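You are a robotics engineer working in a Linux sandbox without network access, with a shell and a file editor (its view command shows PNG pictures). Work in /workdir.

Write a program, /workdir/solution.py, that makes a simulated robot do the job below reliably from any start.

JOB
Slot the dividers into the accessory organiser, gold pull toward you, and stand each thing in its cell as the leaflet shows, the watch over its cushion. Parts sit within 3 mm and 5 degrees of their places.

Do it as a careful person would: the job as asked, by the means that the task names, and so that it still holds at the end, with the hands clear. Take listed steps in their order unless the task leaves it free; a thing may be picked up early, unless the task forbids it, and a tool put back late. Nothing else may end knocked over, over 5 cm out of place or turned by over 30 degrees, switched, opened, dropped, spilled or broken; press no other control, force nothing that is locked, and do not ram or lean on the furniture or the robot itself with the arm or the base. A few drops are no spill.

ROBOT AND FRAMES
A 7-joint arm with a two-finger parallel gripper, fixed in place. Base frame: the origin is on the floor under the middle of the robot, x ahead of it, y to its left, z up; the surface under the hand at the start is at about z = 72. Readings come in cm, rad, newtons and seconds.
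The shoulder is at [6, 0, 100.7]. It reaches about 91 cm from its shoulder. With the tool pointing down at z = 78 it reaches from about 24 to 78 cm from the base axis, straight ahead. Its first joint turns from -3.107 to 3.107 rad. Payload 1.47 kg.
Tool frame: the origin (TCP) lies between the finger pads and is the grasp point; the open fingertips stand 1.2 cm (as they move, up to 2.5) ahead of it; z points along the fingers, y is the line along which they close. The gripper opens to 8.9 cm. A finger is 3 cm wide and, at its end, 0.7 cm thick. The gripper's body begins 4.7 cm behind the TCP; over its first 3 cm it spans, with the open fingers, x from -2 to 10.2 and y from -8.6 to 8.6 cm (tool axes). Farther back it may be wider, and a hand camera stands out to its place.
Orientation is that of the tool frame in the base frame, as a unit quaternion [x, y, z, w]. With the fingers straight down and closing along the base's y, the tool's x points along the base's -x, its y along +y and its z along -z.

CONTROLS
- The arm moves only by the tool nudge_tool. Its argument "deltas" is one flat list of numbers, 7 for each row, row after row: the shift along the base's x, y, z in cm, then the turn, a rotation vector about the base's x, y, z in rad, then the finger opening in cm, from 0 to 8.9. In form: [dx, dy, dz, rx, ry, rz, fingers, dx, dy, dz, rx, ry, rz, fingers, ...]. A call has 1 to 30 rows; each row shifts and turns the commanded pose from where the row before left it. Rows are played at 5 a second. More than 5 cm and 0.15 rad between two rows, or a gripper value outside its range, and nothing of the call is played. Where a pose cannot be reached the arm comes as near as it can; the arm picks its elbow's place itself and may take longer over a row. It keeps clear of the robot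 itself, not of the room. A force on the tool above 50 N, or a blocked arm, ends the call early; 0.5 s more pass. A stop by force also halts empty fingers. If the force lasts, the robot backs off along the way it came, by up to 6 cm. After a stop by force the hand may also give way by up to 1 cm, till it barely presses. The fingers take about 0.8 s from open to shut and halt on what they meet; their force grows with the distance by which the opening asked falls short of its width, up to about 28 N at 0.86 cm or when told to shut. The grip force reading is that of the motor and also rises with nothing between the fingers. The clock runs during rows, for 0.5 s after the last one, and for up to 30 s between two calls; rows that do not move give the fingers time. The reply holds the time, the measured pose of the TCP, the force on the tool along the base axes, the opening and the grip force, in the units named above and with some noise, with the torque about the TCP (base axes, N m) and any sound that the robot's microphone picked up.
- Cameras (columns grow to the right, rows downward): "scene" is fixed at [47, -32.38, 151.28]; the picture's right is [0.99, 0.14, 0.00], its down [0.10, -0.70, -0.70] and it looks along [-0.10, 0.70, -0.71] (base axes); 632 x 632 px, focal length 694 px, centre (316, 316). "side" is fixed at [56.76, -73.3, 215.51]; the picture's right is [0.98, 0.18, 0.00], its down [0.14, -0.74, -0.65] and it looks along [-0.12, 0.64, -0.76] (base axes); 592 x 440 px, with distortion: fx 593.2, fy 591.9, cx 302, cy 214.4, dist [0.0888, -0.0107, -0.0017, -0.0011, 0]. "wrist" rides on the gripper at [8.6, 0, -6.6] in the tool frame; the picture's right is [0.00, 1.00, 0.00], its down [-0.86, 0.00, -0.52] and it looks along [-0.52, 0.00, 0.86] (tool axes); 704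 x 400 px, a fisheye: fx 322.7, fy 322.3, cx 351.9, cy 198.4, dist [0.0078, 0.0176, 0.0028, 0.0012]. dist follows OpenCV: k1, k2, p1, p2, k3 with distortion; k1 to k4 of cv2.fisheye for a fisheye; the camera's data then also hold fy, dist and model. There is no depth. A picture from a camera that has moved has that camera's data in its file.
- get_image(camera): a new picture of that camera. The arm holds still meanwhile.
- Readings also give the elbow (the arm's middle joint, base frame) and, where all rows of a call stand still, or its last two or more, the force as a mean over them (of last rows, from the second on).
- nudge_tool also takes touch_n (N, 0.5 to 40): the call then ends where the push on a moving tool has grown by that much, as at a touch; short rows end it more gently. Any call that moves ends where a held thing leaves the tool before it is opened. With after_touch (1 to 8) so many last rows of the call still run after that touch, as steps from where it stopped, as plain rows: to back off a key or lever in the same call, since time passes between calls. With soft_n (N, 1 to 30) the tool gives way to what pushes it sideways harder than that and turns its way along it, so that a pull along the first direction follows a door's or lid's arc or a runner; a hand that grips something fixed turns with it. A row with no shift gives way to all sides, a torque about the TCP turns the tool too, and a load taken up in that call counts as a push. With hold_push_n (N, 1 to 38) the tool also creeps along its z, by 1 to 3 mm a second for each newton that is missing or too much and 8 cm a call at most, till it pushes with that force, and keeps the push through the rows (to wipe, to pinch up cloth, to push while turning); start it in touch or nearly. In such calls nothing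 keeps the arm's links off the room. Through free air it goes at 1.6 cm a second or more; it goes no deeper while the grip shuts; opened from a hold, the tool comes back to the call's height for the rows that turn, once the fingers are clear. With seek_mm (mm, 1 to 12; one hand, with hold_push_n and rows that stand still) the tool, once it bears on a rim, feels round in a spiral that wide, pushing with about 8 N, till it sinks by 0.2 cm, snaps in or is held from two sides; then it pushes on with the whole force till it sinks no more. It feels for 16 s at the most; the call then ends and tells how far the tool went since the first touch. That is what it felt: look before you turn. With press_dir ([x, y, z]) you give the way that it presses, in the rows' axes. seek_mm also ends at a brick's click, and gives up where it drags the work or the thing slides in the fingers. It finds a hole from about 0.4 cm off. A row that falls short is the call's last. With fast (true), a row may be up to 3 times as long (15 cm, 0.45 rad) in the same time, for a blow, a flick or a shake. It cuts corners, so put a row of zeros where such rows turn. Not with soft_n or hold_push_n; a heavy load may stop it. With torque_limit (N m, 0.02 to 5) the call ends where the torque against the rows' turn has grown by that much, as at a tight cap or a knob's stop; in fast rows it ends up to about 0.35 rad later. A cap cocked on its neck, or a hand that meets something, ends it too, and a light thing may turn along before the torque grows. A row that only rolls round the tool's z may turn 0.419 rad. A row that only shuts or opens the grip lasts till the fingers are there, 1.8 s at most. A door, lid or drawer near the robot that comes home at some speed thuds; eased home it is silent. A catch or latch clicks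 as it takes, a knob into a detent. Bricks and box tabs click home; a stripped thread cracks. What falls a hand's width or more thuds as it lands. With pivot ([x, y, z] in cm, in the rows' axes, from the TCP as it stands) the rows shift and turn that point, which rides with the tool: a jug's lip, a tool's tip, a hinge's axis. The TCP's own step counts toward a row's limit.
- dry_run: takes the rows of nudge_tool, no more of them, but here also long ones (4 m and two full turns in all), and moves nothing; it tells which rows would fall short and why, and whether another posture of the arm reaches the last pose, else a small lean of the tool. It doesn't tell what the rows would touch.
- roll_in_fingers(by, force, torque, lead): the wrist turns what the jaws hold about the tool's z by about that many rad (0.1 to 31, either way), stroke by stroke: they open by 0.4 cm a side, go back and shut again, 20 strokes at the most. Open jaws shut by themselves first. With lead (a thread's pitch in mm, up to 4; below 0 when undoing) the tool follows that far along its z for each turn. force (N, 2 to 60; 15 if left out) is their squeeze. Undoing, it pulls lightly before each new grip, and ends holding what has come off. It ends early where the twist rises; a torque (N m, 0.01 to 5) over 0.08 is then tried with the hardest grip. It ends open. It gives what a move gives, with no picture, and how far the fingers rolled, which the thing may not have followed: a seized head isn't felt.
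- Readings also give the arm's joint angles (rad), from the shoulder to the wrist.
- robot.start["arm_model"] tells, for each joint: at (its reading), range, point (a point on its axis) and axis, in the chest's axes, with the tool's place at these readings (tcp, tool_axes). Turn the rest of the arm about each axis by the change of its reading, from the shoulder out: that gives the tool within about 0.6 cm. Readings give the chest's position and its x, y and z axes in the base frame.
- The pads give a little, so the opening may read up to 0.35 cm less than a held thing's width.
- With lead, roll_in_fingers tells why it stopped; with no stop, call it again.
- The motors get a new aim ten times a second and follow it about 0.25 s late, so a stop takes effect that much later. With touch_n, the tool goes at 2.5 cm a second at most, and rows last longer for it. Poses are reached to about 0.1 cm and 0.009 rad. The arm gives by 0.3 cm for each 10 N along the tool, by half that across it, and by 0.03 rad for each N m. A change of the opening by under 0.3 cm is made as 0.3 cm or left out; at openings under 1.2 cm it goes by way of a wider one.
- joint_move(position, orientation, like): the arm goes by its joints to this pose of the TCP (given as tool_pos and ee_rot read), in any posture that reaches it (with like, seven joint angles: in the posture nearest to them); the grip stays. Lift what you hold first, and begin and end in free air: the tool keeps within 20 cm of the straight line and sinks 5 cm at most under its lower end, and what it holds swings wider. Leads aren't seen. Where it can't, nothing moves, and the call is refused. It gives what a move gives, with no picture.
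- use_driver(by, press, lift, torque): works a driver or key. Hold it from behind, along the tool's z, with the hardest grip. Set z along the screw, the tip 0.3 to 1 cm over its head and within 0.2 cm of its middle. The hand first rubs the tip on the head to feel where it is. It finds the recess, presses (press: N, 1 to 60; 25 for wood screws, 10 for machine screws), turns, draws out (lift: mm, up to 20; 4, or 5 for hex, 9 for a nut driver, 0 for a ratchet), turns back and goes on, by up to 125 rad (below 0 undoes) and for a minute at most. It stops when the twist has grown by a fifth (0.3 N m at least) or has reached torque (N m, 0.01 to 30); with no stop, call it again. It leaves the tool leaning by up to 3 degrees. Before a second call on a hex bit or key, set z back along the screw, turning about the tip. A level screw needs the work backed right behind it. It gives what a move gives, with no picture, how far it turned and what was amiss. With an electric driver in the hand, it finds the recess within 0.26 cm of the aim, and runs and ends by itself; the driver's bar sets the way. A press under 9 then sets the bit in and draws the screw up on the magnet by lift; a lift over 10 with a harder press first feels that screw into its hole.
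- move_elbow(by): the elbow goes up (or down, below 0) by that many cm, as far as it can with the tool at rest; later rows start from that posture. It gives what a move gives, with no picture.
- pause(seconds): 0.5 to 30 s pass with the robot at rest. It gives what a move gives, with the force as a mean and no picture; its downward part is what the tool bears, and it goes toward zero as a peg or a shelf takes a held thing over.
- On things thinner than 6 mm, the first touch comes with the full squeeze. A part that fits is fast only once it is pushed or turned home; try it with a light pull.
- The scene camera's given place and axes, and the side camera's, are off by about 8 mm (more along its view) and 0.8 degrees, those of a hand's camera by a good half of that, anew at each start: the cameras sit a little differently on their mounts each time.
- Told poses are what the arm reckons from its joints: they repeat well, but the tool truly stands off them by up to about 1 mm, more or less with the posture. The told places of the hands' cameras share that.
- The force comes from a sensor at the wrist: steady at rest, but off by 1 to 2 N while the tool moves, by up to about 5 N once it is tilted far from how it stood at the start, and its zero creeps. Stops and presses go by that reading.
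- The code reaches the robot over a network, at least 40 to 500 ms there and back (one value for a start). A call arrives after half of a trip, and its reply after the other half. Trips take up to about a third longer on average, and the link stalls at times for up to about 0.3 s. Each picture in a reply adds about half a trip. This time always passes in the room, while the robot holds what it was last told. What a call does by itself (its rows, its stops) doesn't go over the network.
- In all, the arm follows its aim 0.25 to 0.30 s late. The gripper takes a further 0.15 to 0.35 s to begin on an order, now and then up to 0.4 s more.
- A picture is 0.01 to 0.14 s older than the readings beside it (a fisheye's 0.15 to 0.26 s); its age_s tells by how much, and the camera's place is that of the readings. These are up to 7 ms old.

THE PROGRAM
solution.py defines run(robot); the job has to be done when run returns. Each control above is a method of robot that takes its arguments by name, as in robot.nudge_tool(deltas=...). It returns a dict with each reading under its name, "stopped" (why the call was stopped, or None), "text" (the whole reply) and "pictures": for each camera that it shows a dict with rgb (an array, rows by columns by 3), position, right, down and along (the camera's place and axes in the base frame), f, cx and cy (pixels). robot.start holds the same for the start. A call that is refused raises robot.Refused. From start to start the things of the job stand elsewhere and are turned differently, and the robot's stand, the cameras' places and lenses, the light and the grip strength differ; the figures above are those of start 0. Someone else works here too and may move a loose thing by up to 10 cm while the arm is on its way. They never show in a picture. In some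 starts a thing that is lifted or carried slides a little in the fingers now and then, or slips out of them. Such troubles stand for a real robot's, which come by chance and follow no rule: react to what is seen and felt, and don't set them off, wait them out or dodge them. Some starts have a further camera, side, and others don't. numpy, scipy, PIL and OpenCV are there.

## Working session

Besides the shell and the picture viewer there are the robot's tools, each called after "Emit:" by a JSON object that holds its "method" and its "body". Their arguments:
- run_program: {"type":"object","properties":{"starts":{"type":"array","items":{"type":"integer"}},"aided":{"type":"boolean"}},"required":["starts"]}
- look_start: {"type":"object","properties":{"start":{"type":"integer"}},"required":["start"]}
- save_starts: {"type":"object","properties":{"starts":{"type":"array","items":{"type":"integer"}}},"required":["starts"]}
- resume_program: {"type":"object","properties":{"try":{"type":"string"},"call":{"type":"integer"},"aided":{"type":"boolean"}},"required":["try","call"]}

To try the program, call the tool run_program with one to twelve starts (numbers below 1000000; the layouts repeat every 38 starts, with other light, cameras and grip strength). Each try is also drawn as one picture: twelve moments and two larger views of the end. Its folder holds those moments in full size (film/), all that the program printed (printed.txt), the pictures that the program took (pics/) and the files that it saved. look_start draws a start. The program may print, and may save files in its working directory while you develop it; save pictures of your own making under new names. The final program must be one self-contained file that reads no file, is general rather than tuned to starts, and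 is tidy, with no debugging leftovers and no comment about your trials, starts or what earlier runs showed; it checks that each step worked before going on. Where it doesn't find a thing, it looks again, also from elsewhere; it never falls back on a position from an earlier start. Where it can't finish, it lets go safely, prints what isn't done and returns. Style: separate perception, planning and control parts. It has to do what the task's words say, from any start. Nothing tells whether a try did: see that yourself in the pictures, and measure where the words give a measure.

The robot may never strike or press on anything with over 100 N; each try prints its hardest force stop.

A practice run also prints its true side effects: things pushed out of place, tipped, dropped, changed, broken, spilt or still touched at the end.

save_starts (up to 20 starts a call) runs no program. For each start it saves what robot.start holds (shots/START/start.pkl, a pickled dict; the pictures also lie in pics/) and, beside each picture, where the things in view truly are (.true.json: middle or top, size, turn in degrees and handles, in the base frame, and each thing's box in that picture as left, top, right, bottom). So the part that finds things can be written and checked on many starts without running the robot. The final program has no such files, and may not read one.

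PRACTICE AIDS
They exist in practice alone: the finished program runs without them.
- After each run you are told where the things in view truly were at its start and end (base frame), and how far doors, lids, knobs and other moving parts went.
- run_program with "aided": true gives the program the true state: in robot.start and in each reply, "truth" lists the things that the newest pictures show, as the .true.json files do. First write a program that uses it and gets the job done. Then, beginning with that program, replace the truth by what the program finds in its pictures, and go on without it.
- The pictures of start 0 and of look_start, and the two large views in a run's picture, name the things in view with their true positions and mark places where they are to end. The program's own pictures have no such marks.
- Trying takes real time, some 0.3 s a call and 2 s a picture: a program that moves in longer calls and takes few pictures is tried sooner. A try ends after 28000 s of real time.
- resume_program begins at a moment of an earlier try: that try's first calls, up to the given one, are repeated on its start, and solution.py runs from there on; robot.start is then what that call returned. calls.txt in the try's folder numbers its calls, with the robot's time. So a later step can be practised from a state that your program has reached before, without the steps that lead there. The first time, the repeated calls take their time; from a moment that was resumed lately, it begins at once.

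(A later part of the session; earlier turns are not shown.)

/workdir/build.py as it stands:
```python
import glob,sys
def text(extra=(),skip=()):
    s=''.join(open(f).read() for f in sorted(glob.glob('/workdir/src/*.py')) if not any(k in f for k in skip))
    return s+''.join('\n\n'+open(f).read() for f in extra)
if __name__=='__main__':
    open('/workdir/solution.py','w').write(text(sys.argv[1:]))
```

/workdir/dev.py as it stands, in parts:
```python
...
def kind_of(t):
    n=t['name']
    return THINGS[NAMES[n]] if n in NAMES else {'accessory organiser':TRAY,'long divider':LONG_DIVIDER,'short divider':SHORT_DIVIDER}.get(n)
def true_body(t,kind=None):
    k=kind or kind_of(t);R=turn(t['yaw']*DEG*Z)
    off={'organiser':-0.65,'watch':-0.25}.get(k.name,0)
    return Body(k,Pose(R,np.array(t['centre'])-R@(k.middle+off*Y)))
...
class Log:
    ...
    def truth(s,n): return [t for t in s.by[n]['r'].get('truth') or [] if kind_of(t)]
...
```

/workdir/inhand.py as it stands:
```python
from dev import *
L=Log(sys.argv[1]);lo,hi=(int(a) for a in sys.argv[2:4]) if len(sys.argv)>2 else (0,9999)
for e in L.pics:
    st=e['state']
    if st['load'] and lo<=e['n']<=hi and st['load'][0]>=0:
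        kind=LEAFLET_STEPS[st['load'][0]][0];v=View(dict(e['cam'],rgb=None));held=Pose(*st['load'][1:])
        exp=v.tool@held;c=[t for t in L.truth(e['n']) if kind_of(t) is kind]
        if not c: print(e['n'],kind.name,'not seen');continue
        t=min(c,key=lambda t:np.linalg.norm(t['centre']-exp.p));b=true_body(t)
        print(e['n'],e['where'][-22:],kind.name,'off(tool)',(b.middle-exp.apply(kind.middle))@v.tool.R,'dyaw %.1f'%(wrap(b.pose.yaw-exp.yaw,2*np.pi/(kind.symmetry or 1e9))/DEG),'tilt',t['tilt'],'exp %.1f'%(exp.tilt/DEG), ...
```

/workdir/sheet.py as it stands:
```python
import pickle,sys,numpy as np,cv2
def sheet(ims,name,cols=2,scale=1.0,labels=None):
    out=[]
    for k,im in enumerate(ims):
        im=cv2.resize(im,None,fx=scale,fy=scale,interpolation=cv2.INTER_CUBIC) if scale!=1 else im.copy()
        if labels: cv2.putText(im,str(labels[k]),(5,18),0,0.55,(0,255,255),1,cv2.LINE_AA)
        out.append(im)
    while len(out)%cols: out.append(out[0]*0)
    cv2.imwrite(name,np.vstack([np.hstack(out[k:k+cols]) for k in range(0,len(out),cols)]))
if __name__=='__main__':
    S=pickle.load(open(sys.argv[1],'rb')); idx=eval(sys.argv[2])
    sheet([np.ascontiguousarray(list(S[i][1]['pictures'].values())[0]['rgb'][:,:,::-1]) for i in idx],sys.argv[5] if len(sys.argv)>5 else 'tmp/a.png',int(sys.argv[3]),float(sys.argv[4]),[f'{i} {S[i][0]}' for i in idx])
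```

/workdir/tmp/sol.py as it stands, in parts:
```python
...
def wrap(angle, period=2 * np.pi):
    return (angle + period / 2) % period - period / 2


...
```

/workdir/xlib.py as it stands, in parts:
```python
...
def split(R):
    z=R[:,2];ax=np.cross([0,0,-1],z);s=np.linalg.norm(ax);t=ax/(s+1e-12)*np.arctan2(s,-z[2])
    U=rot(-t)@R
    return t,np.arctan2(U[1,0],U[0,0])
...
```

```bash
cd /workdir && python3 inhand.py 012_start0 | grep -v divider | cut -c1-130 | awk 'NR%2==0'; python3 inhand.py 012_start9 | grep -v divider | awk 'NR%2==0' | cut -c1-130; cat > t14.py <<'E'
from dev import *
def measures(L):
    out=[];cur=[]
    for e in L.log:
        if e['name']=='get_image' and 'measure/look' in e['where'] and 'search' not in e['where']: cur.append(e['n'])
        elif cur and 'measure/look' not in e['where']: out.append(cur);cur=[]
    return out+([cur] if cur else [])
if __name__=='__main__':
  for run in sys.argv[1:]:
    L=Log(run);print(run)
    for l in open(L.run+'/log.txt'):
        if l[0]!=' ': n=int(l.split()[0])
        elif 'refit' in l and 'divider' not in l and 'organiser' not in l:
            name=l.split('refit ')[1].split(' True')[0].split(' False')[0];mid=np.array(eval(l.split('mid ')[1].split(' yaw')[0]));yaw=float(l.split('yaw ')[1].split()[0]);tilt=float(l.split('tilt ')[1].split()[0])
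            m=min(e['n'] for e in L.pics if e['n']>n);T=[t for t in L.truth(m) if kind_of(t).name==name]
            if T:
                b=true_body(T[0]);print('  ',m,name,l.split('score ')[1][:4],mid-b.middle,'yaw %.1f'%(wrap(yaw-T[0]['yaw'],360/(b.kind.symmetry or 1e9))),'tilt',tilt,T[0]['tilt'])
E
python3 t14.py 012_start0 012_start9
```

```text
203 do_step/carry_out/view tan belt off(tool) [ 0.16  0.03 -0.05] dyaw 0.2 tilt 1 exp 0.4 w 4.96
226 do_step/carry_out/view tan belt off(tool) [ 0.05 -0.18  0.01] dyaw 6.1 tilt 0 exp 0.1 w 4.91
247 do_step/carry_out/view tan belt off(tool) [-0.04  0.05 -0.04] dyaw 0.9 tilt 0 exp 0.0 w 4.96
272 do_step/carry_out/view scent bottle off(tool) [ 0.16  0.02 -0.14] dyaw 0.4 tilt 1 exp 0.4 w 3.81
297 do_step/carry_out/view navy belt off(tool) [0.15 0.   0.09] dyaw -0.0 tilt 0 exp 0.3 w 4.96
324 do_step/carry_out/view red varnish off(tool) [ 0.12 -0.04 -0.12] dyaw -0.0 tilt 1 exp 0.2 w 1.6
353 do_step/carry_out/view watch cushion off(tool) [ 0.1  -0.03  0.09] dyaw -0.0 tilt 0 exp 0.2 w 3.32
380 do_step/carry_out/view white varnish off(tool) [ 0.18 -0.01 -0.08] dyaw -0.0 tilt 0 exp 0.2 w 1.6
407 do_step/carry_out/view purple ring case off(tool) [ 0.27 -0.   -0.05] dyaw -0.1 tilt 2 exp 0.2 w 4.0
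436 do_step/carry_out/view balm pot off(tool) [ 0.1  -0.04  0.02] dyaw 0.0 tilt 1 exp 0.1 w 4.64
463 do_step/carry_out/view teal ring case off(tool) [-0.09 -0.06  0.05] dyaw 0.0 tilt 1 exp 0.2 w 4.0
492 do_step/carry_out/view watch off(tool) [ 0.15  0.07 -0.06] dyaw 0.7 tilt 1 exp 0.4 w 4.88
209 do_step/carry_out/view tan belt off(tool) [0.12 0.01 0.05] dyaw -4.0 tilt 0 exp 0.0 w 4.95
238 do_step/carry_out/view scent bottle off(tool) [0.09 0.05 0.08] dyaw -0.2 tilt 0 exp 0.2 w 3.8
263 do_step/carry_out/view navy belt off(tool) [ 0.    0.05 -0.02] dyaw -0.9 tilt 0 exp 0.3 w 4.95
322 do_step/carry_out/view navy belt off(tool) [0.01 0.01 0.29] dyaw -0.2 tilt 0 exp 0.1 w 4.95
347 do_step/carry_out/view red varnish off(tool) [ 0.08  0.01 -0.1 ] dyaw 0.0 tilt 1 exp 0.4 w 1.6
376 do_step/carry_out/view watch cushion off(tool) [0.08 0.   0.11] dyaw -0.0 tilt 0 exp 0.2 w 3.33
405 do_step/carry_out/view white varnish off(tool) [ 0.07  0.01 -0.06] dyaw -0.0 tilt 1 exp 0.1 w 1.6
430 do_step/carry_out/view purple ring case off(tool) [0.01 0.05 0.05] dyaw -0.5 tilt 0 exp 0.2 w 4.0
459 do_step/carry_out/view balm pot off(tool) [ 0.1  -0.   -0.01] dyaw 0.0 tilt 0 exp 0.1 w 4.65
488 do_step/carry_out/view teal ring case off(tool) [0.01 0.07 0.04] dyaw -0.2 tilt 0 exp 0.3 w 4.0
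513 do_step/carry_out/view watch off(tool) [-0.04  0.03  0.11] dyaw -0.2 tilt 1 exp 0.3 w 4.88
012_start0
   192 tan belt 1.30 [-0.08 -0.05  0.09] yaw 0.0 tilt 0.0 0
   215 tan belt 1.07 [-0.07 -0.06  0.05] yaw -5.4 tilt 0.0 0
   236 tan belt 1.07 [-0.07 -0.05  0.06] yaw -1.5 tilt 0.0 0
   257 tan belt 1.02 [-0.05 -0.03  0.05] yaw -1.2 tilt 0.0 0
   261 scent bottle 0.89 [-0.06 -0.02 -0.12] yaw -0.8 tilt 0.0 0
   282 scent bottle 0.79 [-0.06 -0.02 -0.01] yaw 0.7 tilt 0.0 0
   286 navy belt 1.09 [-0.04 -0.05  0.02] yaw -0.5 tilt 0.0 0
   307 navy belt 0.94 [ 0.   -0.03  0.06] yaw -1.8 tilt 0.0 0
   313 red varnish 0.86 [-0.02 -0.05 -0.07] yaw -0.0 tilt 0.0 0
   336 red varnish 0.63 [-0.05 -0.08 -0.04] yaw -0.0 tilt 0.0 0
   342 watch cushion 1.16 [-0.13 -0.04  0.09] yaw 0.0 tilt 0.0 0
   365 watch cushion 0.97 [-0.09  0.    0.05] yaw -0.0 tilt 0.0 0
   369 white varnish 1.06 [-0.05 -0.06 -0.14] yaw -0.0 tilt 0.0 0
   390 white varnish 0.79 [-0.12 -0.02 -0.02] yaw -0.0 tilt 0.0 0
   396 purple ring case 1.17 [-0.06 -0.06 -0.03] yaw -0.3 tilt 18.5 18
   419 purple ring case 0.90 [-0.1   0.04  0.06] yaw 0.4 tilt 0.0 0
   425 balm pot 1.07 [-0.09 -0.04 -0.12] yaw -0.0 tilt 19.9 21
   448 balm pot 0.78 [-0.08 -0.02 -0.03] yaw 0.0 tilt 0.0 0
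   452 teal ring case 1.13 [-0.04 -0.04  0.05] yaw 0.4 tilt 11.5 12
   475 teal ring case 0.78 [-0.05  0.01  0.09] yaw 0.3 tilt 0.0 0
   481 watch 0.82 [-0.16 -0.06 -0.04] yaw -0.3 tilt 0.0 0
   504 watch 0.98 [-0.08  0.    0.05] yaw -1.3 tilt 0.0 0
012_start9
   198 tan belt 1.15 [-0.01  0.03  0.12] yaw 3.4 tilt 0.0 0
   221 tan belt 1.15 [-0.01  0.12  0.23] yaw 6.0 tilt 0.0 0
   227 scent bottle 1.02 [0.01 0.04 0.08] yaw 0.7 tilt 0.0 0
   248 scent bottle 0.76 [0.05 0.1  0.08] yaw 0.2 tilt 0.0 0
   252 navy belt 1.18 [-0.01  0.05  0.08] yaw 0.4 tilt 0.0 0
   275 navy belt 1.18 [ 1.33 -1.54 -2.91] yaw 9.2 tilt 0.0 0
   311 navy belt 1.13 [0.   0.05 0.19] yaw 0.0 tilt 0.0 0
   332 navy belt 0.97 [0.01 0.05 0.2 ] yaw -1.0 tilt 0.0 0
   336 red varnish 1.02 [0.02 0.04 0.01] yaw -0.0 tilt 0.0 0
   359 red varnish 0.67 [0.06 0.09 0.06] yaw -0.0 tilt 0.0 0
   365 watch cushion 0.95 [ 0.02 -0.03  0.16] yaw 0.0 tilt 0.0 0
   388 watch cushion 0.87 [0.02 0.08 0.17] yaw 0.0 tilt 0.0 0
   394 white varnish 0.97 [0.01 0.04 0.04] yaw -0.0 tilt 0.0 0
   415 white varnish 0.81 [0.02 0.1  0.07] yaw -0.0 tilt 0.0 0
   419 purple ring case 1.10 [0.04 0.02 0.11] yaw 0.5 tilt 0.0 0
   442 purple ring case 0.93 [-0.04  0.13  0.18] yaw -0.3 tilt 0.0 0
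   448 balm pot 0.96 [0.01 0.05 0.06] yaw -0.0 tilt 0.0 0
   471 balm pot 0.74 [0.05 0.11 0.06] yaw 0.0 tilt 0.0 0
   477 teal ring case 1.09 [0.01 0.03 0.06] yaw -0.5 tilt 0.0 0
   498 teal ring case 0.82 [-0.03 -0.01  0.24] yaw 0.4 tilt 0.0 0
   502 watch 0.99 [0.02 0.08 0.17] yaw -0.1 tilt 0.0 0
   525 watch 0.96 [-0.03  0.08  0.17] yaw -0.9 tilt 0.0 0
```

```bash
cd /workdir && ls -la . src runs | head -100 && wc -l src/*.py dbg.py dev.py
```

```text
.:
total 268
drwxr-xr-x  8 agent agent  4096 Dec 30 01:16 .
drwxr-xr-x 22 root  root   4096 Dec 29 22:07 ..
-rw-r--r--  1 agent agent   302 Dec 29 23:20 build.py
-rw-r--r--  1 agent agent  3653 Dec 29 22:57 cal.py
-rw-r--r--  1 agent agent  3124 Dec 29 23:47 col.py
-rw-r--r--  1 agent agent  1040 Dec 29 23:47 col2.py
-rw-r--r--  1 agent agent   558 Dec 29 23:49 col3.py
-rw-r--r--  1 agent agent  3629 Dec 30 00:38 dbg.py
-rw-r--r--  1 agent agent  4893 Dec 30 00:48 dev.py
-rw-r--r--  1 agent agent   792 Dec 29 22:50 geo.py
-rw-r--r--  1 agent agent   760 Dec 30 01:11 inhand.py
-rw-r--r--  1 agent agent   806 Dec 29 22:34 mont.py
-rw-r--r--  1 agent agent  2561 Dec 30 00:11 p1.py
-rw-r--r--  1 agent agent  1175 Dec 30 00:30 p2.py
-rw-r--r--  1 agent agent   404 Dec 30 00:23 p3.py
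drwxr-xr-x  2 agent agent  4096 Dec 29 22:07 pics
drwxr-xr-x 26 agent agent  4096 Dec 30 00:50 runs
-rw-r--r--  1 agent agent   793 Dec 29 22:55 sheet.py
drwxr-xr-x 42 agent agent  4096 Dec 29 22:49 shots
-rw-r--r--  1 agent agent 88680 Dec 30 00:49 solution.py
drwxr-xr-x  2 agent agent  4096 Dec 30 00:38 src
drwxr-xr-x  3 agent agent  4096 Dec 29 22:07 start0
-rw-r--r--  1 agent agent  1813 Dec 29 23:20 t1.py
-rw-r--r--  1 agent agent   722 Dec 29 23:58 t10.py
-rw-r--r--  1 agent agent   883 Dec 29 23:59 t11.py
-rw-r--r--  1 agent agent  1121 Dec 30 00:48 t12.py
-rw-r--r--  1 agent agent  1230 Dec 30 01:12 t13.py
-rw-r--r--  1 agent agent  1057 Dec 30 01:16 t14.py
-rw-r--r--  1 agent agent  2476 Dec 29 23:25 t2.py
-rw-r--r--  1 agent agent  1156 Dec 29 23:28 t3.py
-rw-r--r--  1 agent agent   680 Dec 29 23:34 t4.py
-rw-r--r--  1 agent agent   616 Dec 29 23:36 t5.py
-rw-r--r--  1 agent agent  1011 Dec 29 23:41 t6.py
-rw-r--r--  1 agent agent   702 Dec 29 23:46 t7.py
-rw-r--r--  1 agent agent  1069 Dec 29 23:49 t8.py
-rw-r--r--  1 agent agent   692 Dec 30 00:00 t9.py
drwxr-xr-x  2 agent agent  4096 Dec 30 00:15 tmp
-rw-r--r--  1 agent agent  1085 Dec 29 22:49 tr.py
-rw-r--r--  1 agent agent   182 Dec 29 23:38 v1.py
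-rw-r--r--  1 agent agent  1196 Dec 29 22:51 x1.py
-rw-r--r--  1 agent agent  1861 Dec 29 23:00 x2.py
-rw-r--r--  1 agent agent   754 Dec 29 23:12 x3.py
-rw-r--r--  1 agent agent  2096 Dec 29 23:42 x4.py
-rw-r--r--  1 agent agent  2504 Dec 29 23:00 xlib.py

runs:
total 104
drwxr-xr-x 26 agent agent 4096 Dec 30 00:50 .
drwxr-xr-x  8 agent agent 4096 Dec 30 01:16 ..
drwxr-xr-x  3 agent agent 4096 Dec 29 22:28 002_start1
drwxr-xr-x  4 agent agent 4096 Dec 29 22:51 005_start2
drwxr-xr-x  4 agent agent 4096 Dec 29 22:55 006_start2
drwxr-xr-x  4 agent agent 4096 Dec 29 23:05 007_start14
drwxr-xr-x  4 agent agent 4096 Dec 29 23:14 008_start2
drwxr-xr-x  4 agent agent 4096 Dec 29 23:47 009_start0
drwxr-xr-x  4 agent agent 4096 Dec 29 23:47 009_start19
drwxr-xr-x  4 agent agent 4096 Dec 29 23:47 009_start4
drwxr-xr-x  4 agent agent 4096 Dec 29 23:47 009_start5
drwxr-xr-x  4 agent agent 4096 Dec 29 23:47 010_start1
drwxr-xr-x  4 agent agent 4096 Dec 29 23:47 010_start11
drwxr-xr-x  4 agent agent 4096 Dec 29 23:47 010_start14
drwxr-xr-x  4 agent agent 4096 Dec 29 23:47 010_start15
drwxr-xr-x  4 agent agent 4096 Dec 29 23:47 010_start21
drwxr-xr-x  4 agent agent 4096 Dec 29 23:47 010_start23
drwxr-xr-x  4 agent agent 4096 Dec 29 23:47 010_start29
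drwxr-xr-x  4 agent agent 4096 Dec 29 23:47 010_start32
drwxr-xr-x  4 agent agent 4096 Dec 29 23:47 010_start7
drwxr-xr-x  4 agent agent 4096 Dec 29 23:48 010_start8
drwxr-xr-x  4 agent agent 4096 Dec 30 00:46 011_start0
drwxr-xr-x  4 agent agent 4096 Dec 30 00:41 011_start3
drwxr-xr-x  4 agent agent 4096 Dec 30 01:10 012_start0
drwxr-xr-x  4 agent agent 4096 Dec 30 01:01 012_start3
drwxr-xr-x  4 agent agent 4096 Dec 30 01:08 012_start9

src:
total 116
drwxr-xr-x 2 agent agent  4096 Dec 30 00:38 .
drwxr-xr-x 8 agent agent  4096 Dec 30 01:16 ..
-rw-r--r-- 1 agent agent  6203 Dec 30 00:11 a_geometry.py
-rw-r--r-- 1 agent agent  8474 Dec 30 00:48 b_kit.py
-rw-r--r-- 1 agent agent  8895 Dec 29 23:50 c_view.py
-rw-r--r-- 1 agent agent 10406 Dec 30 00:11 d_fit.py
-rw-r--r-- 1 agent agent 11255 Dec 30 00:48 e_find.py
-rw-r--r-- 1 agent agent  5039 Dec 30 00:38 f_scene.py
-rw-r--r-- 1 agent agent  4264 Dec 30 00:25 g_reach.py
-rw-r--r-- 1 agent agent  7331 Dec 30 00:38 h_grasp.py
-rw-r--r-- 1 agent agent 12679 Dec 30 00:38 i_plan.py
-rw-r--r-- 1 agent agent  3355 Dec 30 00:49 j_arm.py
-rw-r--r-- 1 agent agent  7148 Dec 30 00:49 k_job.py
  170 src/a_geometry.py
  177 src/b_kit.py
  181 src/c_view.py
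  196 src/d_fit.py
  207 src/e_find.py
   99 src/f_scene.py
   80 src/g_reach.py
  171 src/h_grasp.py
  212 src/i_plan.py
   79 src/j_arm.py
  185 src/k_job.py
   51 dbg.py
   85 dev.py
 1893 total
```

```bash
cd /workdir && cat src/a_geometry.py src/b_kit.py
```

```text
"""Assemble the accessory organiser as its leaflet shows.

The file has five parts: geometry, the kit's catalogue, perception, planning and control.
Lengths are in cm and angles in rad. A thing's own frame has its origin in the middle of its
foot and its z axis upright; the organiser's gold pull lies on its own -y side.
"""
import itertools
from dataclasses import dataclass, field
from functools import cache, cached_property

import cv2
import numpy as np
from scipy import ndimage
from scipy.optimize import least_squares
from scipy.spatial import ConvexHull, KDTree
from scipy.spatial.transform import Rotation

# ======================================================================================
# Geometry
# ======================================================================================

X, Y, Z = np.eye(3)
DEG = np.pi / 180


def unit(v):
    return v / (np.linalg.norm(v, axis=-1, keepdims=True) + 1e-12)


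def wrap(angle, period=2 * np.pi):
    return (angle + period / 2) % period - period / 2


def turn(vector):
    """Rotation matrix of a rotation vector."""
    return cv2.Rodrigues(np.asarray(vector, float))[0]


def turn_vector(matrix):
    return Rotation.from_matrix(matrix).as_rotvec()


def swing(a, b):
    """Shortest rotation vector that takes direction a to direction b."""
    axis = np.cross(a, b)
    sine = np.linalg.norm(axis)
    return axis / (sine + 1e-12) * np.arctan2(sine, np.dot(a, b))


class Pose:
    """A rigid placement: rotation R and position p."""

    def __init__(self, R=None, p=(0, 0, 0)):
        self.R = np.eye(3) if R is None else np.asarray(R, float)
        self.p = np.array(p, float)

    @staticmethod
    def flat(x, y, z=0.0, yaw=0.0):
        return Pose(turn(yaw * Z), (x, y, z))

    def __matmul__(self, other):
        return Pose(self.R @ other.R, self.R @ other.p + self.p)

    def inv(self):
        return Pose(self.R.T, -self.R.T @ self.p)

    def apply(self, points):
        return np.asarray(points, float) @ self.R.T + self.p

    def local(self, points):
        return (np.asarray(points, float) - self.p) @ self.R

    def shifted(self, offset):
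        return Pose(self.R, self.p + offset)

    def turned(self, vector, about=None):
        """This pose rotated about a point, by default its own origin."""
        about = self.p if about is None else about
        rotation = turn(vector)
        return Pose(rotation @ self.R, about + rotation @ (self.p - about))

    def levelled(self, about=None):
        return self.turned(swing(self.R[:, 2], Z), about)

    @property
    def yaw(self):
        upright = turn(swing(self.R[:, 2], Z)) @ self.R
        return np.arctan2(upright[1, 0], upright[0, 0])

    @property
    def tilt(self):
        return np.arccos(np.clip(self.R[2, 2], -1, 1))

    def gap_to(self, other):
        """Distance and angle to another pose."""
        return np.linalg.norm(other.p - self.p), np.linalg.norm(turn_vector(other.R @ self.R.T))


class Solid:
    """A convex body, given by its corner points."""

    def __init__(self, points, material=None):
        hull = ConvexHull(points)
        self.points = np.asarray(points, float)[hull.vertices]
        self.planes = np.unique(hull.equations.round(4), axis=0).astype(np.float32)
        self.material = material
        self.centre = (self.points.min(0) + self.points.max(0)) / 2
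        self.radius = np.linalg.norm(self.points - self.centre, axis=1).max()

    def distance(self, points):
        """Signed distance to the nearest face plane: negative inside, never too large outside."""
        return (points @ self.planes[:, :3].T + self.planes[:, 3]).max(-1)

    def skin(self, spacing):
        """Points spread over the surface, edges included."""
        rows = []
        for corners in self.points[ConvexHull(self.points).simplices]:
            count = int(np.linalg.norm(corners - np.roll(corners, 1, 0), axis=1).max() / spacing) + 2
            u, v = np.triu_indices(count)
            rows.append(np.stack([u, v - u, count - 1 - v], 1) / (count - 1) @ corners)
        points = np.vstack([self.points, *rows])
        return points[np.unique((points / (spacing, spacing, 0.6 * spacing)).round(), axis=0, return_index=True)[1]]

    def crossed(self, eye, points, grow=0.0):
        """Which of the segments from the eye to the points pass through the body."""
        normals = self.planes[:, :3]
        start = normals @ eye.astype(np.float32) + self.planes[:, 3] - np.float32(grow)
        rate = (points - eye).astype(np.float32) @ normals.T
        rate[np.abs(rate) < 1e-6] = 1e-6
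        t = -start / rate
        enter = np.where(rate < 0, t, 0).max(1)
        leave = np.where(rate > 0, t, 1).min(1)
        return enter < np.minimum(leave, 1)


def box(xs, ys, zs, material=None):
    return Solid(np.array(list(itertools.product(xs, ys, zs)), float), material)


def circle(radius, z, count=32):
    a = np.arange(count) * 2 * np.pi / count
    return np.stack([radius * np.cos(a), radius * np.sin(a), np.full(count, float(z))], 1)


def rounded_square(half, corner, z, count=5):
    quarter = np.linspace(0, np.pi / 2, count)
    arc = np.stack([half - corner + corner * np.cos(quarter), half - corner + corner * np.sin(quarter),
                    np.full(count, float(z))], 1)
    return np.vstack([arc @ turn(k * np.pi / 2 * Z).T for k in range(4)])


def lathe(profile, material=None):
    """A round body from (radius, height) pairs."""
    return Solid(np.vstack([circle(r, z) for r, z in profile]), material)


def square_column(profile, material=None):
    """A body with rounded upright edges from (half width, corner radius, height) triples."""
    return Solid(np.vstack([rounded_square(*row) for row in profile]), material)


def resample(path, count, lengths=None):
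    """Evenly spaced points on a closed polygon, with their tangents."""
    step = np.roll(path, -1, 0) - path
    lengths = np.linalg.norm(step, axis=1) if lengths is None else lengths
    ends = np.cumsum(lengths)
    at = (np.arange(count) + 0.5) * ends[-1] / count
    k = np.searchsorted(ends, at)
    part = 1 - (ends[k] - at) / lengths[k]
    return path[k] + step[k] * part[:, None], unit(step[k])


# ======================================================================================
# Catalogue: the kit's parts and where the leaflet puts them
# ======================================================================================

TABLE_HEIGHT = 72.0
BOARD_HALF = np.array([44.0, 16.5])
FELT_HALF = BOARD_HALF - 0.6
BOARD_THICKNESS = 0.9
TRAY_HALF = np.array([10.9, 9.7])
TRAY_WALL, TRAY_HEIGHT, TRAY_FLOOR = 0.6, 4.3, 1.3
CELL = np.array([7.0, 6.2])
DIVIDER_HEIGHT, DIVIDER_THICKNESS = 3.0, 0.4
LEAFLET_HALF_WIDTH, LEAFLET_LENGTH, LEAFLET_LEAN = 20.9, 30.7, 30 * DEG


@dataclass
class Mark:
    """A closed curve on a surface: a step in shade, or a thin line (ridge)."""
    path: np.ndarray
    ridge: bool = False
    weight: float = 1.0


@dataclass
class Hold:
    """A way to grip: the stretch of the axis that the pads may bear on, and its width."""
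    low: float
    high: float
    width: float
    sides: int = 0  # closing directions in a full turn; 0 for a round part
    axis: Pose = field(default_factory=Pose)  # its z is the gripped axis, its y a closing direction
    cost: float = 0.0


@dataclass(eq=False)
class Kind:
    name: str
    solids: list
    marks: list = field(default_factory=list)
    symmetry: int = 1  # turns about its axis that look alike; 0 for a round thing
    holds: list = field(default_factory=list)
    bore: float = 0.0  # radius of a hole along the axis

    def __post_init__(self):
        self.points = np.vstack([s.points for s in self.solids])
        self.height = self.points[:, 2].max()
        self.middle = np.array([0, 0, self.height / 2])
        self.reach = np.linalg.norm(self.points - self.middle, axis=1).max()
        self.pale = self.symmetry != 2 and self.solids[0].material in ('white', 'grey')

    @cached_property
    def skin(self):
        return np.vstack([s.skin(max(0.4, self.reach / 25)) for s in self.solids])


def spiral(first, last, z):
    """One turn about the axis, from the +x side round to it, with a changing radius."""
    ring = circle(1, z, 48)
    ring[:, :2] *= np.linspace(first, last, len(ring))[:, None]
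    return ring


def belt(name, material):
    buckle = np.array([(2.27, y, z) for y, z in ((-1.1, 0.3), (1.1, 0.3), (1.1, 3.6), (-1.1, 3.6))])
    return Kind(name, [Solid(np.vstack([spiral(2.11, 2.39, z) for z in (0, 4)]), material)],
                [Mark(spiral(2.11, 2.39, 4)), Mark(spiral(0.61, 0.89, 4)), Mark(buckle, True, 2.0)],
                1, [Hold(0.5, 4.0, 4.8)])


def varnish(name, material):
    return Kind(name, [lathe([(1.4, 0), (1.72, 0.24), (1.72, 2.85), (1.32, 3.4), (0.77, 3.82)], material),
                       lathe([(0.77, 3.82), (0.66, 7.2)], 'black')],
                [], 0, [Hold(4.0, 7.2, 1.5), Hold(0.3, 2.9, 3.45)])


def scent_bottle(name):
    return Kind(name, [square_column([(1.9, 0.47, 0), (1.9, 0.47, 4.5), (1.14, 0.47, 5.3)], 'amber'),
                       lathe([(1.07, 5.3), (1.07, 7.2)], 'gold')],
                [Mark(circle(1.07, 7.2))], 4, [Hold(0.3, 4.5, 3.8, 4)])


def cushion(name):
    return Kind(name, [lathe([(2.53, 0), (2.53, 3.2)], 'grey'), lathe([(1.9, 3.2), (1.9, 5.35), (1.5, 6)], 'grey')],
                [Mark(circle(2.53, 3.2)), Mark(circle(1.5, 6))], 0,
                [Hold(3.3, 5.35, 3.8), Hold(0.3, 3.2, 5.05)])


def ring_case(name, material):
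    shell = square_column([(1.8, 0.72, 0), (2, 0.72, 0.3), (2, 0.72, 3.8), (1.65, 0.72, 4.6)], material)
    return Kind(name, [shell], [Mark(rounded_square(2.02, 0.72, 2.48), ridge=True)], 4, [Hold(0.3, 4.1, 4.0, 4)])


def balm_pot(name):
    return Kind(name, [lathe([(2.15, 0), (2.35, 3.35), (2.35, 4.6)], 'green')],
                [Mark(circle(2.36, 3.35), ridge=True)], 0, [Hold(0.3, 4.6, 4.7)])


def watch(name):
    return Kind(name, [lathe([(2.42, 0), (2.42, 1.8)], 'gold'), box((-0.95, 0.95), (-2.88, -2.3), (0, 1.8), 'gold')],
                [Mark(circle(2.28, 1.8), True, 0.5)], 1, [Hold(0.2, 1.8, 4.85)], bore=2.15)


def divider(name, material, half, notch_at, notches_up):
    y = (-DIVIDER_THICKNESS / 2, DIVIDER_THICKNESS / 2)
    low, high = (0, DIVIDER_HEIGHT / 2), (DIVIDER_HEIGHT / 2, DIVIDER_HEIGHT)
    whole, cut = (low, high) if notches_up else (high, low)
    near, far = notch_at - 0.27, notch_at + 0.27
    return Kind(name, [box((-half, half), y, whole, material)]
                + [box(x, y, cut, material) for x in ((-half, -far), (-near, near), (far, half))],
                [], 2, [Hold(0.3, DIVIDER_HEIGHT, DIVIDER_THICKNESS, 2, Pose(p=x * X), 0.25 * abs(x))
                        for x in (0, -1.2, 1.2, -6.2, 6.2)])


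def organiser():
    outer, inner, top = TRAY_HALF, TRAY_HALF - TRAY_WALL + 0.02, TRAY_HEIGHT - 0.05
    corners = np.array([(-1, -1), (1, -1), (1, 1), (-1, 1), (-1, -1)])
    walls = [Solid([(*(c * half), z) for c in corners[k:k + 2]
                    for half, z in ((outer, 0), (outer, top), (inner + 0.12, 0), (inner, top))], 'mahogany')
             for k in range(4)]
    lining = box(*zip(-inner, inner), (TRAY_FLOOR - 0.02, TRAY_FLOOR), 'lining')
    holds = [Hold(1.8, TRAY_HEIGHT, TRAY_WALL, 2, Pose.flat(*(side * (TRAY_HALF - TRAY_WALL / 2)), 0, yaw))
             for side, yaw in (((0, 1), 0), ((1, 0), np.pi / 2), ((-1, 0), np.pi / 2))]
    return Kind('organiser', [*walls, lining], [], 2, holds)


def leaflet(thickness):
    top = LEAFLET_LENGTH * np.array([np.sin(LEAFLET_LEAN), np.cos(LEAFLET_LEAN)])
    return Kind('leaflet', [Solid([(x, *yz) for x in (-LEAFLET_HALF_WIDTH, LEAFLET_HALF_WIDTH)
                                   for yz in ((0, 0), top, (thickness, 0))])])


def cell(column, row, z=0.0):
    return Pose(p=(column * CELL[0], row * CELL[1], TRAY_FLOOR + z))


BOARD = Kind('board', [box((-FELT_HALF[0], FELT_HALF[0]), (-FELT_HALF[1], FELT_HALF[1]), (-0.01, 0), 'felt')])
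LEAFLET_SHEET, LEAFLET_STAND = leaflet(0.1), leaflet(19.3)
HOLDERS = Kind('holders', [box((x - 0.85, x + 0.85), (-0.85, 0.85), (0, 1.1)) for x in (-6.5, 6.5)])
TRAY = organiser()
PULL = Kind('pull', [box((-2.1, 2.1), (-TRAY_HALF[1] - 1.3, -TRAY_HALF[1]), (2.8, 3.5), 'gold')])
LONG_DIVIDER = divider('long divider', 'white', 10.2, CELL[0] / 2, True)
SHORT_DIVIDER = divider('short divider', 'rose', 9.0, CELL[1] / 2, False)
CUSHION, WATCH = cushion('watch cushion'), watch('watch')

# The leaflet's steps in their order: each part with its place in the organiser's frame.
LEAFLET_STEPS = [
    (LONG_DIVIDER, cell(0, 0.5)), (LONG_DIVIDER, cell(0, -0.5)),
    (SHORT_DIVIDER, cell(-0.5, 0).turned(np.pi / 2 * Z)), (SHORT_DIVIDER, cell(0.5, 0).turned(np.pi / 2 * Z)),
    (belt('tan belt', 'tan'), cell(-1, 1)), (scent_bottle('scent bottle'), cell(0, 1)),
    (belt('navy belt', 'navy'), cell(1, 1)),
    (varnish('red varnish', 'red'), cell(-1, 0)), (CUSHION, cell(0, 0)),
    (varnish('white varnish', 'white'), cell(1, 0)),
    (ring_case('purple ring case', 'purple'), cell(-1, -1)), (balm_pot('balm pot'), cell(0, -1)),
    (ring_case('teal ring case', 'teal'), cell(1, -1)),
    (WATCH, cell(0, 0, 3.2))]

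# Each material's colour against the felt's (see View.colours): the mean, and the lower triangle
# of the root of the covariance.
PALETTE = {
    'amber': ((0.13, 0.39, -0.75), (0.340, -0.017, 0.043, -0.018, -0.108, 0.126)),
    'black': ((-0.60, 0.13, -0.12), (0.337, -0.015, 0.063, -0.012, -0.005, 0.045)),
    'felt': ((0.00, 0.00, 0.00), (0.237, -0.002, 0.026, 0.001, -0.008, 0.023)),
    'gold': ((-0.07, 0.30, -0.72), (0.446, -0.008, 0.084, -0.004, -0.138, 0.086)),
    'green': ((0.43, -0.18, -0.32), (0.298, -0.015, 0.040, 0.003, 0.005, 0.027)),
    'grey': ((0.08, 0.10, -0.10), (0.365, -0.014, 0.033, 0.008, -0.016, 0.027)),
    'lining': ((0.20, 0.28, -0.14), (0.248, 0.001, 0.022, 0.001, -0.002, 0.020)),
    'mahogany': ((-0.58, 0.49, -0.21), (0.377, -0.016, 0.106, -0.007, -0.041, 0.043)),
    'navy': ((-0.28, -0.03, 0.24), (0.356, 0.001, 0.059, -0.004, -0.056, 0.044)),
    'purple': ((-0.08, 0.40, 0.40), (0.331, -0.011, 0.074, 0.013, 0.104, 0.061)),
    'red': ((-0.25, 1.05, -0.07), (0.319, -0.028, 0.212, -0.023, 0.048, 0.092)),
    'rose': ((0.03, 0.47, -0.08), (0.369, -0.017, 0.038, 0.002, -0.002, 0.027)),
    'tan': ((-0.01, 0.47, -0.55), (0.320, -0.010, 0.037, 0.002, -0.046, 0.052)),
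    'teal': ((-0.15, -0.50, -0.12), (0.313, -0.023, 0.186, 0.017, -0.024, 0.031)),
    'white': ((0.52, 0.12, -0.20), (0.380, -0.011, 0.030, 0.002, -0.012, 0.026)),
    'wood': ((0.43, 0.28, -0.42), (0.291, -0.024, 0.035, 0.026, -0.032, 0.037))}
```

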